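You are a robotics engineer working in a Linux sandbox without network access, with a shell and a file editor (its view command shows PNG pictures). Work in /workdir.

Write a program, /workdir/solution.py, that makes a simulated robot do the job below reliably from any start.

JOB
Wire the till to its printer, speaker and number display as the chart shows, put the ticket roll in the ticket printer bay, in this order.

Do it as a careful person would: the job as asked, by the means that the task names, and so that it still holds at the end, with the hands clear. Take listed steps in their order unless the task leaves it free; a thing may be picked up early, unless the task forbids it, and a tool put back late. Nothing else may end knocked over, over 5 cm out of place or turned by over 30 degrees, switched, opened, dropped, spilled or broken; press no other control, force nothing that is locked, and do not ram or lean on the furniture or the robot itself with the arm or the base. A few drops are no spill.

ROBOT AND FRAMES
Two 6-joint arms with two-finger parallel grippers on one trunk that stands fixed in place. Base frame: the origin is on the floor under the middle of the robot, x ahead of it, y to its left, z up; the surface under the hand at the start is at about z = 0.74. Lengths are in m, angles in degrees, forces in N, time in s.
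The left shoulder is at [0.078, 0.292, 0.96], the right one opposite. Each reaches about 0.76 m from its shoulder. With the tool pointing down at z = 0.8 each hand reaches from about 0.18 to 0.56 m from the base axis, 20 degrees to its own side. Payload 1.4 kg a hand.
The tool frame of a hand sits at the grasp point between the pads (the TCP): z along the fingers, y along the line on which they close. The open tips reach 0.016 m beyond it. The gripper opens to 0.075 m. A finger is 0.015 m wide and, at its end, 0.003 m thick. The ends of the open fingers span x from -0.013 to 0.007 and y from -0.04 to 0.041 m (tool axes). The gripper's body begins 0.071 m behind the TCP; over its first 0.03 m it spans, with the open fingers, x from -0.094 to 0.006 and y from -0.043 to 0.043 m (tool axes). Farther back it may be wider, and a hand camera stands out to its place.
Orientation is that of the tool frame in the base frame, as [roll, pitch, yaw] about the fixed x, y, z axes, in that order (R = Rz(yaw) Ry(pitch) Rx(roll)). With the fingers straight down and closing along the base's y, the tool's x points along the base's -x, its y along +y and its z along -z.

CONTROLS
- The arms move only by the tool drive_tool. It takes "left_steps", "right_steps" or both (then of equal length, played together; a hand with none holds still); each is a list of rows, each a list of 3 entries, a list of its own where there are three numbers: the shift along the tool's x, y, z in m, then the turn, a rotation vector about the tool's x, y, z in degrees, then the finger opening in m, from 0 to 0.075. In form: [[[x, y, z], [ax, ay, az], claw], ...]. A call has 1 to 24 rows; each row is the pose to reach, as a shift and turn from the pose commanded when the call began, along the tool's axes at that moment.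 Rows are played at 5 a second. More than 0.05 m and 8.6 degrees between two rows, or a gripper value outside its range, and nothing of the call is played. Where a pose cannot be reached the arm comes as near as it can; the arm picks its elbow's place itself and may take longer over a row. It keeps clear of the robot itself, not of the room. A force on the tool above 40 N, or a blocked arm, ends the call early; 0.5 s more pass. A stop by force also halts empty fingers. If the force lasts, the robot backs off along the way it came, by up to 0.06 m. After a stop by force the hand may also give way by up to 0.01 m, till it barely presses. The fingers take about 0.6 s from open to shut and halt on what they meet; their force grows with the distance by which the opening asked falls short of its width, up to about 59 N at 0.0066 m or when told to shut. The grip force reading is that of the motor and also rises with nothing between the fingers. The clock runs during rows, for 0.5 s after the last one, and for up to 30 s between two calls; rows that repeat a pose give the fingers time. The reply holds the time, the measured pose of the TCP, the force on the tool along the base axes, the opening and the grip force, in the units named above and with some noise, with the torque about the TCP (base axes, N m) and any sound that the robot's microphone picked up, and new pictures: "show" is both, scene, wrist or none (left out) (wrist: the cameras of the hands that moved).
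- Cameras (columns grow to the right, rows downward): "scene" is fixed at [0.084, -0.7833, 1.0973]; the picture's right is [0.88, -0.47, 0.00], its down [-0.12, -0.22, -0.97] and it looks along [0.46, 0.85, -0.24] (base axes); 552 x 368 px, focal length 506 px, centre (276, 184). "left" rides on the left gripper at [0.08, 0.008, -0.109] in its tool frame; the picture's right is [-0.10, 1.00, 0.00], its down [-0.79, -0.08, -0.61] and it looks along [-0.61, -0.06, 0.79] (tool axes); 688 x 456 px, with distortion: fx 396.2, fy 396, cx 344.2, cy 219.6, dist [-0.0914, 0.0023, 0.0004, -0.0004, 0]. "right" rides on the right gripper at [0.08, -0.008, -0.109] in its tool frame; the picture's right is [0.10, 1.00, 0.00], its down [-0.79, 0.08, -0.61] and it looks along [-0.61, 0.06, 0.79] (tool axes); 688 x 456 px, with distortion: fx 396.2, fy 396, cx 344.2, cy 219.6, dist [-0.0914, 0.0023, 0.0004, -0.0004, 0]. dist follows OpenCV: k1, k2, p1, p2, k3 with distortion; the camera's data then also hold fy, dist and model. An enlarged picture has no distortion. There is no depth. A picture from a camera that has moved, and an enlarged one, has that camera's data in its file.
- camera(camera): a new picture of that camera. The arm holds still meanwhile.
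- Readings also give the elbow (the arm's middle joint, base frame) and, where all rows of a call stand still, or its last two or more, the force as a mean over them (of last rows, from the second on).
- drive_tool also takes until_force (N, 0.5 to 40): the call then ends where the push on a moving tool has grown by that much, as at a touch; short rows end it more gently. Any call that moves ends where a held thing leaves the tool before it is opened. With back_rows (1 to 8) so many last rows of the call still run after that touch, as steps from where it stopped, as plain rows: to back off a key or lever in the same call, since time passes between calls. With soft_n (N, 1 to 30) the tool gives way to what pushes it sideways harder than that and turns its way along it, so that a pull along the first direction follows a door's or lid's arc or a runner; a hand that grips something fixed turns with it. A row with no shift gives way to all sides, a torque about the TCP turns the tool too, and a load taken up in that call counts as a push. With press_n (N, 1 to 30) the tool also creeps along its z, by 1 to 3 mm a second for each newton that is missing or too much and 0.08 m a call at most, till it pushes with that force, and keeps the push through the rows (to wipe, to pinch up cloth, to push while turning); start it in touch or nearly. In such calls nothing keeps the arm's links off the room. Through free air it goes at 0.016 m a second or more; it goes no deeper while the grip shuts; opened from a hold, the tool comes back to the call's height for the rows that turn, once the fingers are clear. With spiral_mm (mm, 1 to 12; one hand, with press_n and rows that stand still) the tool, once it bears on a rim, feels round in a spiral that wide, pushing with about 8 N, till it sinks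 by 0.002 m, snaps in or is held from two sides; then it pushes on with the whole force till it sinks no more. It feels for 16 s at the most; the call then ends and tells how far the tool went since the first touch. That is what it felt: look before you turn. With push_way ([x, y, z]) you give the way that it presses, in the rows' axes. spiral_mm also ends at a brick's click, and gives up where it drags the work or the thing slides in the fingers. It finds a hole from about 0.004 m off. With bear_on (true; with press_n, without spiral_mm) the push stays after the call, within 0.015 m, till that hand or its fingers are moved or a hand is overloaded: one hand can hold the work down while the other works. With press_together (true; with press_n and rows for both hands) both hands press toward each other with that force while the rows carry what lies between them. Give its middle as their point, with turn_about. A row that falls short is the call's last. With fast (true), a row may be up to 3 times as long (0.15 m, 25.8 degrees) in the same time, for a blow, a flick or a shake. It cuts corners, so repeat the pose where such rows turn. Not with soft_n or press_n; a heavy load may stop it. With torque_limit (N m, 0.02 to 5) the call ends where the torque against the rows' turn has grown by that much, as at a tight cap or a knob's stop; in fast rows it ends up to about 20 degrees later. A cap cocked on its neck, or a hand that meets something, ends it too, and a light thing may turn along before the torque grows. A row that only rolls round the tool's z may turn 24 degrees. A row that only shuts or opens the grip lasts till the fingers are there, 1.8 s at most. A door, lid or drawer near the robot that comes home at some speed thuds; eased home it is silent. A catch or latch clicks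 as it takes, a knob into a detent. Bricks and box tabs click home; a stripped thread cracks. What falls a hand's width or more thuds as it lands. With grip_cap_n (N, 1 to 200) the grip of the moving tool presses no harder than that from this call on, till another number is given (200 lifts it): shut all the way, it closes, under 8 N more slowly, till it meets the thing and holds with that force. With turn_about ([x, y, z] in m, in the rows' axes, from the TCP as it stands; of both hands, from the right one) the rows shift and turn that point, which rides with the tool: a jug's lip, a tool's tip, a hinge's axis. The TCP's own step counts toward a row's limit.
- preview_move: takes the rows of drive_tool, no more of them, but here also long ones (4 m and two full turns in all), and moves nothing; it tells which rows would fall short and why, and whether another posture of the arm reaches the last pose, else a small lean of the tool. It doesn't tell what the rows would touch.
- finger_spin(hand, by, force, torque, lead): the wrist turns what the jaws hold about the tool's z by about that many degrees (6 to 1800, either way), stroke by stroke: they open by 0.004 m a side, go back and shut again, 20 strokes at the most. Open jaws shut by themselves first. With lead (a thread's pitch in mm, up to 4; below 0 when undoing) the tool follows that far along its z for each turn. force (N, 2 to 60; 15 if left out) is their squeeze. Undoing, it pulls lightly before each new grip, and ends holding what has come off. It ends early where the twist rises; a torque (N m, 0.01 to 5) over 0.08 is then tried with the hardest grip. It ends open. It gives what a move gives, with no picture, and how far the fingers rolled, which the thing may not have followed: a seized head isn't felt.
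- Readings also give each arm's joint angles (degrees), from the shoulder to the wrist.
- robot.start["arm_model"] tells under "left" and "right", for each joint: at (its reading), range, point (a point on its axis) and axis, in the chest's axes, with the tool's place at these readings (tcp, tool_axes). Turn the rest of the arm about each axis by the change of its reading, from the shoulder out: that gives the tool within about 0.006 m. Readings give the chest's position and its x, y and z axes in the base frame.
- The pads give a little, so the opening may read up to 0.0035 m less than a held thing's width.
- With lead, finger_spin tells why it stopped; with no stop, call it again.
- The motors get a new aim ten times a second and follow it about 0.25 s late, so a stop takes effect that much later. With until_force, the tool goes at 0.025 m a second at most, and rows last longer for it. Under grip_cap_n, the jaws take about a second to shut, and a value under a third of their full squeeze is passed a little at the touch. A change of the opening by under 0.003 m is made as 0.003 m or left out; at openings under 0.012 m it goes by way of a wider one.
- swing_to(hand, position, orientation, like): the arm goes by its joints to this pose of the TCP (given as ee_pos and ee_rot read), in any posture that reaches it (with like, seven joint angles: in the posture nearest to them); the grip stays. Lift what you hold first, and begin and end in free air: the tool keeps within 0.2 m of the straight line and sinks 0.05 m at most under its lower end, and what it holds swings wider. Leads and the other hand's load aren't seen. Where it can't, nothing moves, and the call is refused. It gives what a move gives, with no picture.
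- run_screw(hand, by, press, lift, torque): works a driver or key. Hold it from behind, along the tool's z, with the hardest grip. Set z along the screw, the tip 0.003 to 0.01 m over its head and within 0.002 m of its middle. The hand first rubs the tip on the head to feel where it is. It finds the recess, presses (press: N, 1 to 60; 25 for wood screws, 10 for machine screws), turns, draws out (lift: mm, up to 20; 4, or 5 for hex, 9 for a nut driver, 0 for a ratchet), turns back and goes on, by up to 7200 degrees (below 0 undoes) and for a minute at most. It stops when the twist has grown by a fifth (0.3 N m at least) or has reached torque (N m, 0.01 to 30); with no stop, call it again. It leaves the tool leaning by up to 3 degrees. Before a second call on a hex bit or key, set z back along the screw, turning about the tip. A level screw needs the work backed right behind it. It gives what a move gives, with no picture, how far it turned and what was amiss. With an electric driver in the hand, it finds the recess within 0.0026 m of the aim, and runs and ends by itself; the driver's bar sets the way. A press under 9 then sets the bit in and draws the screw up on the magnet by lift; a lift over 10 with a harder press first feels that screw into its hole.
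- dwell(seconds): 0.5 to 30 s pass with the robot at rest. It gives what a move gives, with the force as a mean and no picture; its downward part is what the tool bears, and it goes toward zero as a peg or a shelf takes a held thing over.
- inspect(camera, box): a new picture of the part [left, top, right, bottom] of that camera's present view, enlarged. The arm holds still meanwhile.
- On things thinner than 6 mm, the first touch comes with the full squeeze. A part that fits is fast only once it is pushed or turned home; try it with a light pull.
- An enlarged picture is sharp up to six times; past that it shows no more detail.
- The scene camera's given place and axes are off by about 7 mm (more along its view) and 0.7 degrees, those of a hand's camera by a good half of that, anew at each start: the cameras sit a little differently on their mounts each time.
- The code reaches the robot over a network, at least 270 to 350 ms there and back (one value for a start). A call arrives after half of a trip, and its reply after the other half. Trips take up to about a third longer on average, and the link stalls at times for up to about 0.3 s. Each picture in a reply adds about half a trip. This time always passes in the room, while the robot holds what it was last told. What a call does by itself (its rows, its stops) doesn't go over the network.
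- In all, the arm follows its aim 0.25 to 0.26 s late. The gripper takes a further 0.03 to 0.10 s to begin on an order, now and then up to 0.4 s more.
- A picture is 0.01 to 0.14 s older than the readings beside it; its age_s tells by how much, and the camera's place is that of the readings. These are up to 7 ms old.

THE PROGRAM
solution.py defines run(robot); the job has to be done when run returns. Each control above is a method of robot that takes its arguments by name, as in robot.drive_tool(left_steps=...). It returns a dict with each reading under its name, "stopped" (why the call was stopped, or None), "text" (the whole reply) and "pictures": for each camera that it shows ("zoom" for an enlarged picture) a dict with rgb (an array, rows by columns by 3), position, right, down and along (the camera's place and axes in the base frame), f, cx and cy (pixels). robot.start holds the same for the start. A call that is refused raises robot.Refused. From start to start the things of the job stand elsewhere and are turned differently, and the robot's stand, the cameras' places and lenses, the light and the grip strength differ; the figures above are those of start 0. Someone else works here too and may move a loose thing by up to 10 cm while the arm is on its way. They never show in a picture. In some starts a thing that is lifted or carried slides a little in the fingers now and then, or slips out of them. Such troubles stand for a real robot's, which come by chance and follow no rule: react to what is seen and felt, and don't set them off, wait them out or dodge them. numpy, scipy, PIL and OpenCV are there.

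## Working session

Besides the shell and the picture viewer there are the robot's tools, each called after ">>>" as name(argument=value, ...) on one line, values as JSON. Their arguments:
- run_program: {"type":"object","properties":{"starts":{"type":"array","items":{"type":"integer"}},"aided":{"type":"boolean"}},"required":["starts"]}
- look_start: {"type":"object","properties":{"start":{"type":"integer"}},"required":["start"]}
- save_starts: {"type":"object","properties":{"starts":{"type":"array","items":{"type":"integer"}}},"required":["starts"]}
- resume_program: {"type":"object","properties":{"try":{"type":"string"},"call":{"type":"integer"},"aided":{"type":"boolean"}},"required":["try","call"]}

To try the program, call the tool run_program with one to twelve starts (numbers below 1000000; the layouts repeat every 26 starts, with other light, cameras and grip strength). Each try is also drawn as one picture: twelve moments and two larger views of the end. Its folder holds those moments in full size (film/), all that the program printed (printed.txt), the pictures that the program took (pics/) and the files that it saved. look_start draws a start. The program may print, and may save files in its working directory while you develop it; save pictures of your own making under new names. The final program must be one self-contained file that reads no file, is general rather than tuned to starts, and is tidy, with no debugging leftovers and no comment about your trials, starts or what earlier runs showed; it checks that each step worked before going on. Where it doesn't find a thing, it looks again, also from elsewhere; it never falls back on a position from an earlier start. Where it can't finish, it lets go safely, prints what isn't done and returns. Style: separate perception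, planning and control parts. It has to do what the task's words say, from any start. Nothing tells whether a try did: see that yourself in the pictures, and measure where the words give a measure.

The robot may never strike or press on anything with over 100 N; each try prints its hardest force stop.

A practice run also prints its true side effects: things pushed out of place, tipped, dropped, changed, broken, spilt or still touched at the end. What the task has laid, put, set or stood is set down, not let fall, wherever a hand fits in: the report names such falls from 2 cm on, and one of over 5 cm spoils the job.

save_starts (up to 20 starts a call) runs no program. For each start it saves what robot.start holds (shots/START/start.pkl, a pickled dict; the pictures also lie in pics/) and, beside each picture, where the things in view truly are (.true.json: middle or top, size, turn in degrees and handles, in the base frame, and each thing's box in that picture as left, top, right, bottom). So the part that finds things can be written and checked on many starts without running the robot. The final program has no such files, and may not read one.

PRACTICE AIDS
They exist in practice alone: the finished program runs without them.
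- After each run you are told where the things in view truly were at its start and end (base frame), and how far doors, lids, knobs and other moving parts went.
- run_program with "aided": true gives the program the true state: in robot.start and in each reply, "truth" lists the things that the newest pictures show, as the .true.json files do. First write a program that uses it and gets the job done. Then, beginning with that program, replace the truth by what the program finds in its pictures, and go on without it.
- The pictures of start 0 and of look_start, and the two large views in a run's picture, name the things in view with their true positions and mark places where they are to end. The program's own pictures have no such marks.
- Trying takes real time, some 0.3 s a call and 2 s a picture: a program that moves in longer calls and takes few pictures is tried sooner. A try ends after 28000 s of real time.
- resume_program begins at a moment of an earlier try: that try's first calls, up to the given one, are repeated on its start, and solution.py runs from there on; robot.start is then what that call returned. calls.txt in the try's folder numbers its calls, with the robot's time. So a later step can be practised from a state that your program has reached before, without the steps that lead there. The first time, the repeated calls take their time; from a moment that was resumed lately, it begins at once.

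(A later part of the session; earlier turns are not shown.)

View /workdir/dev/m0.png

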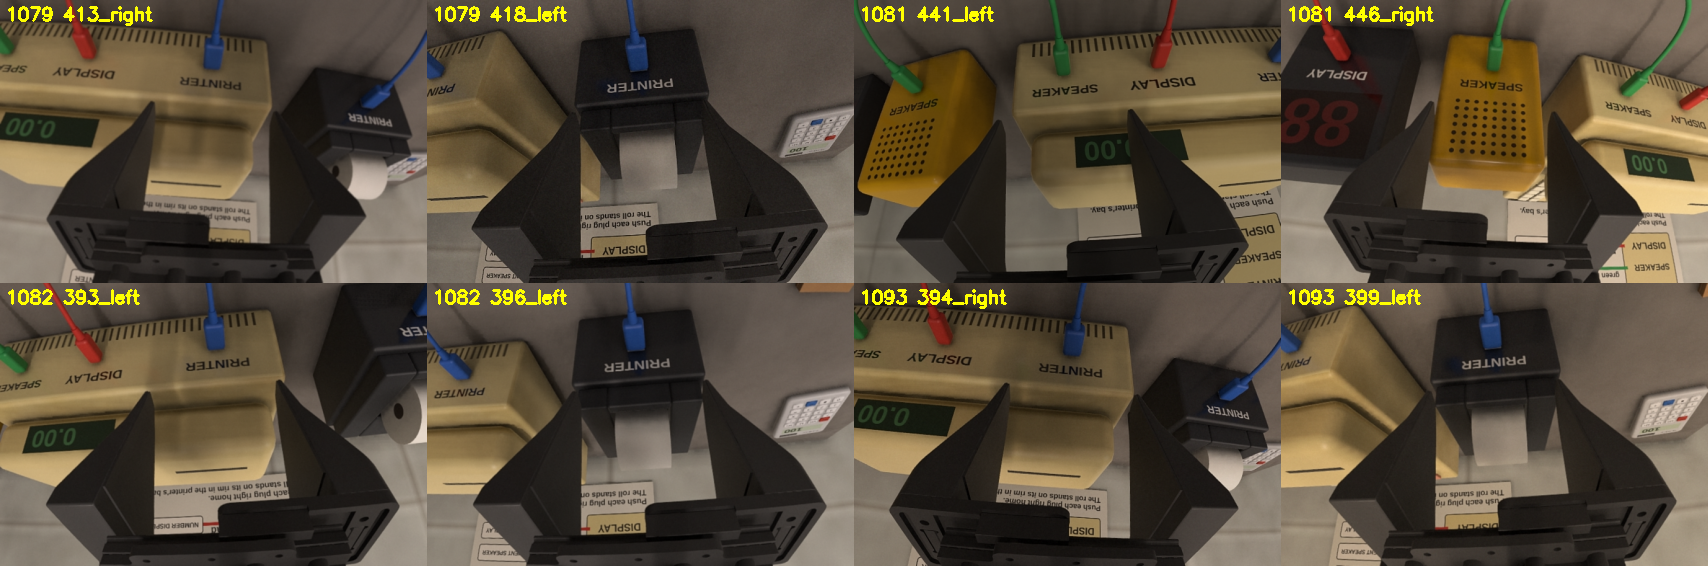

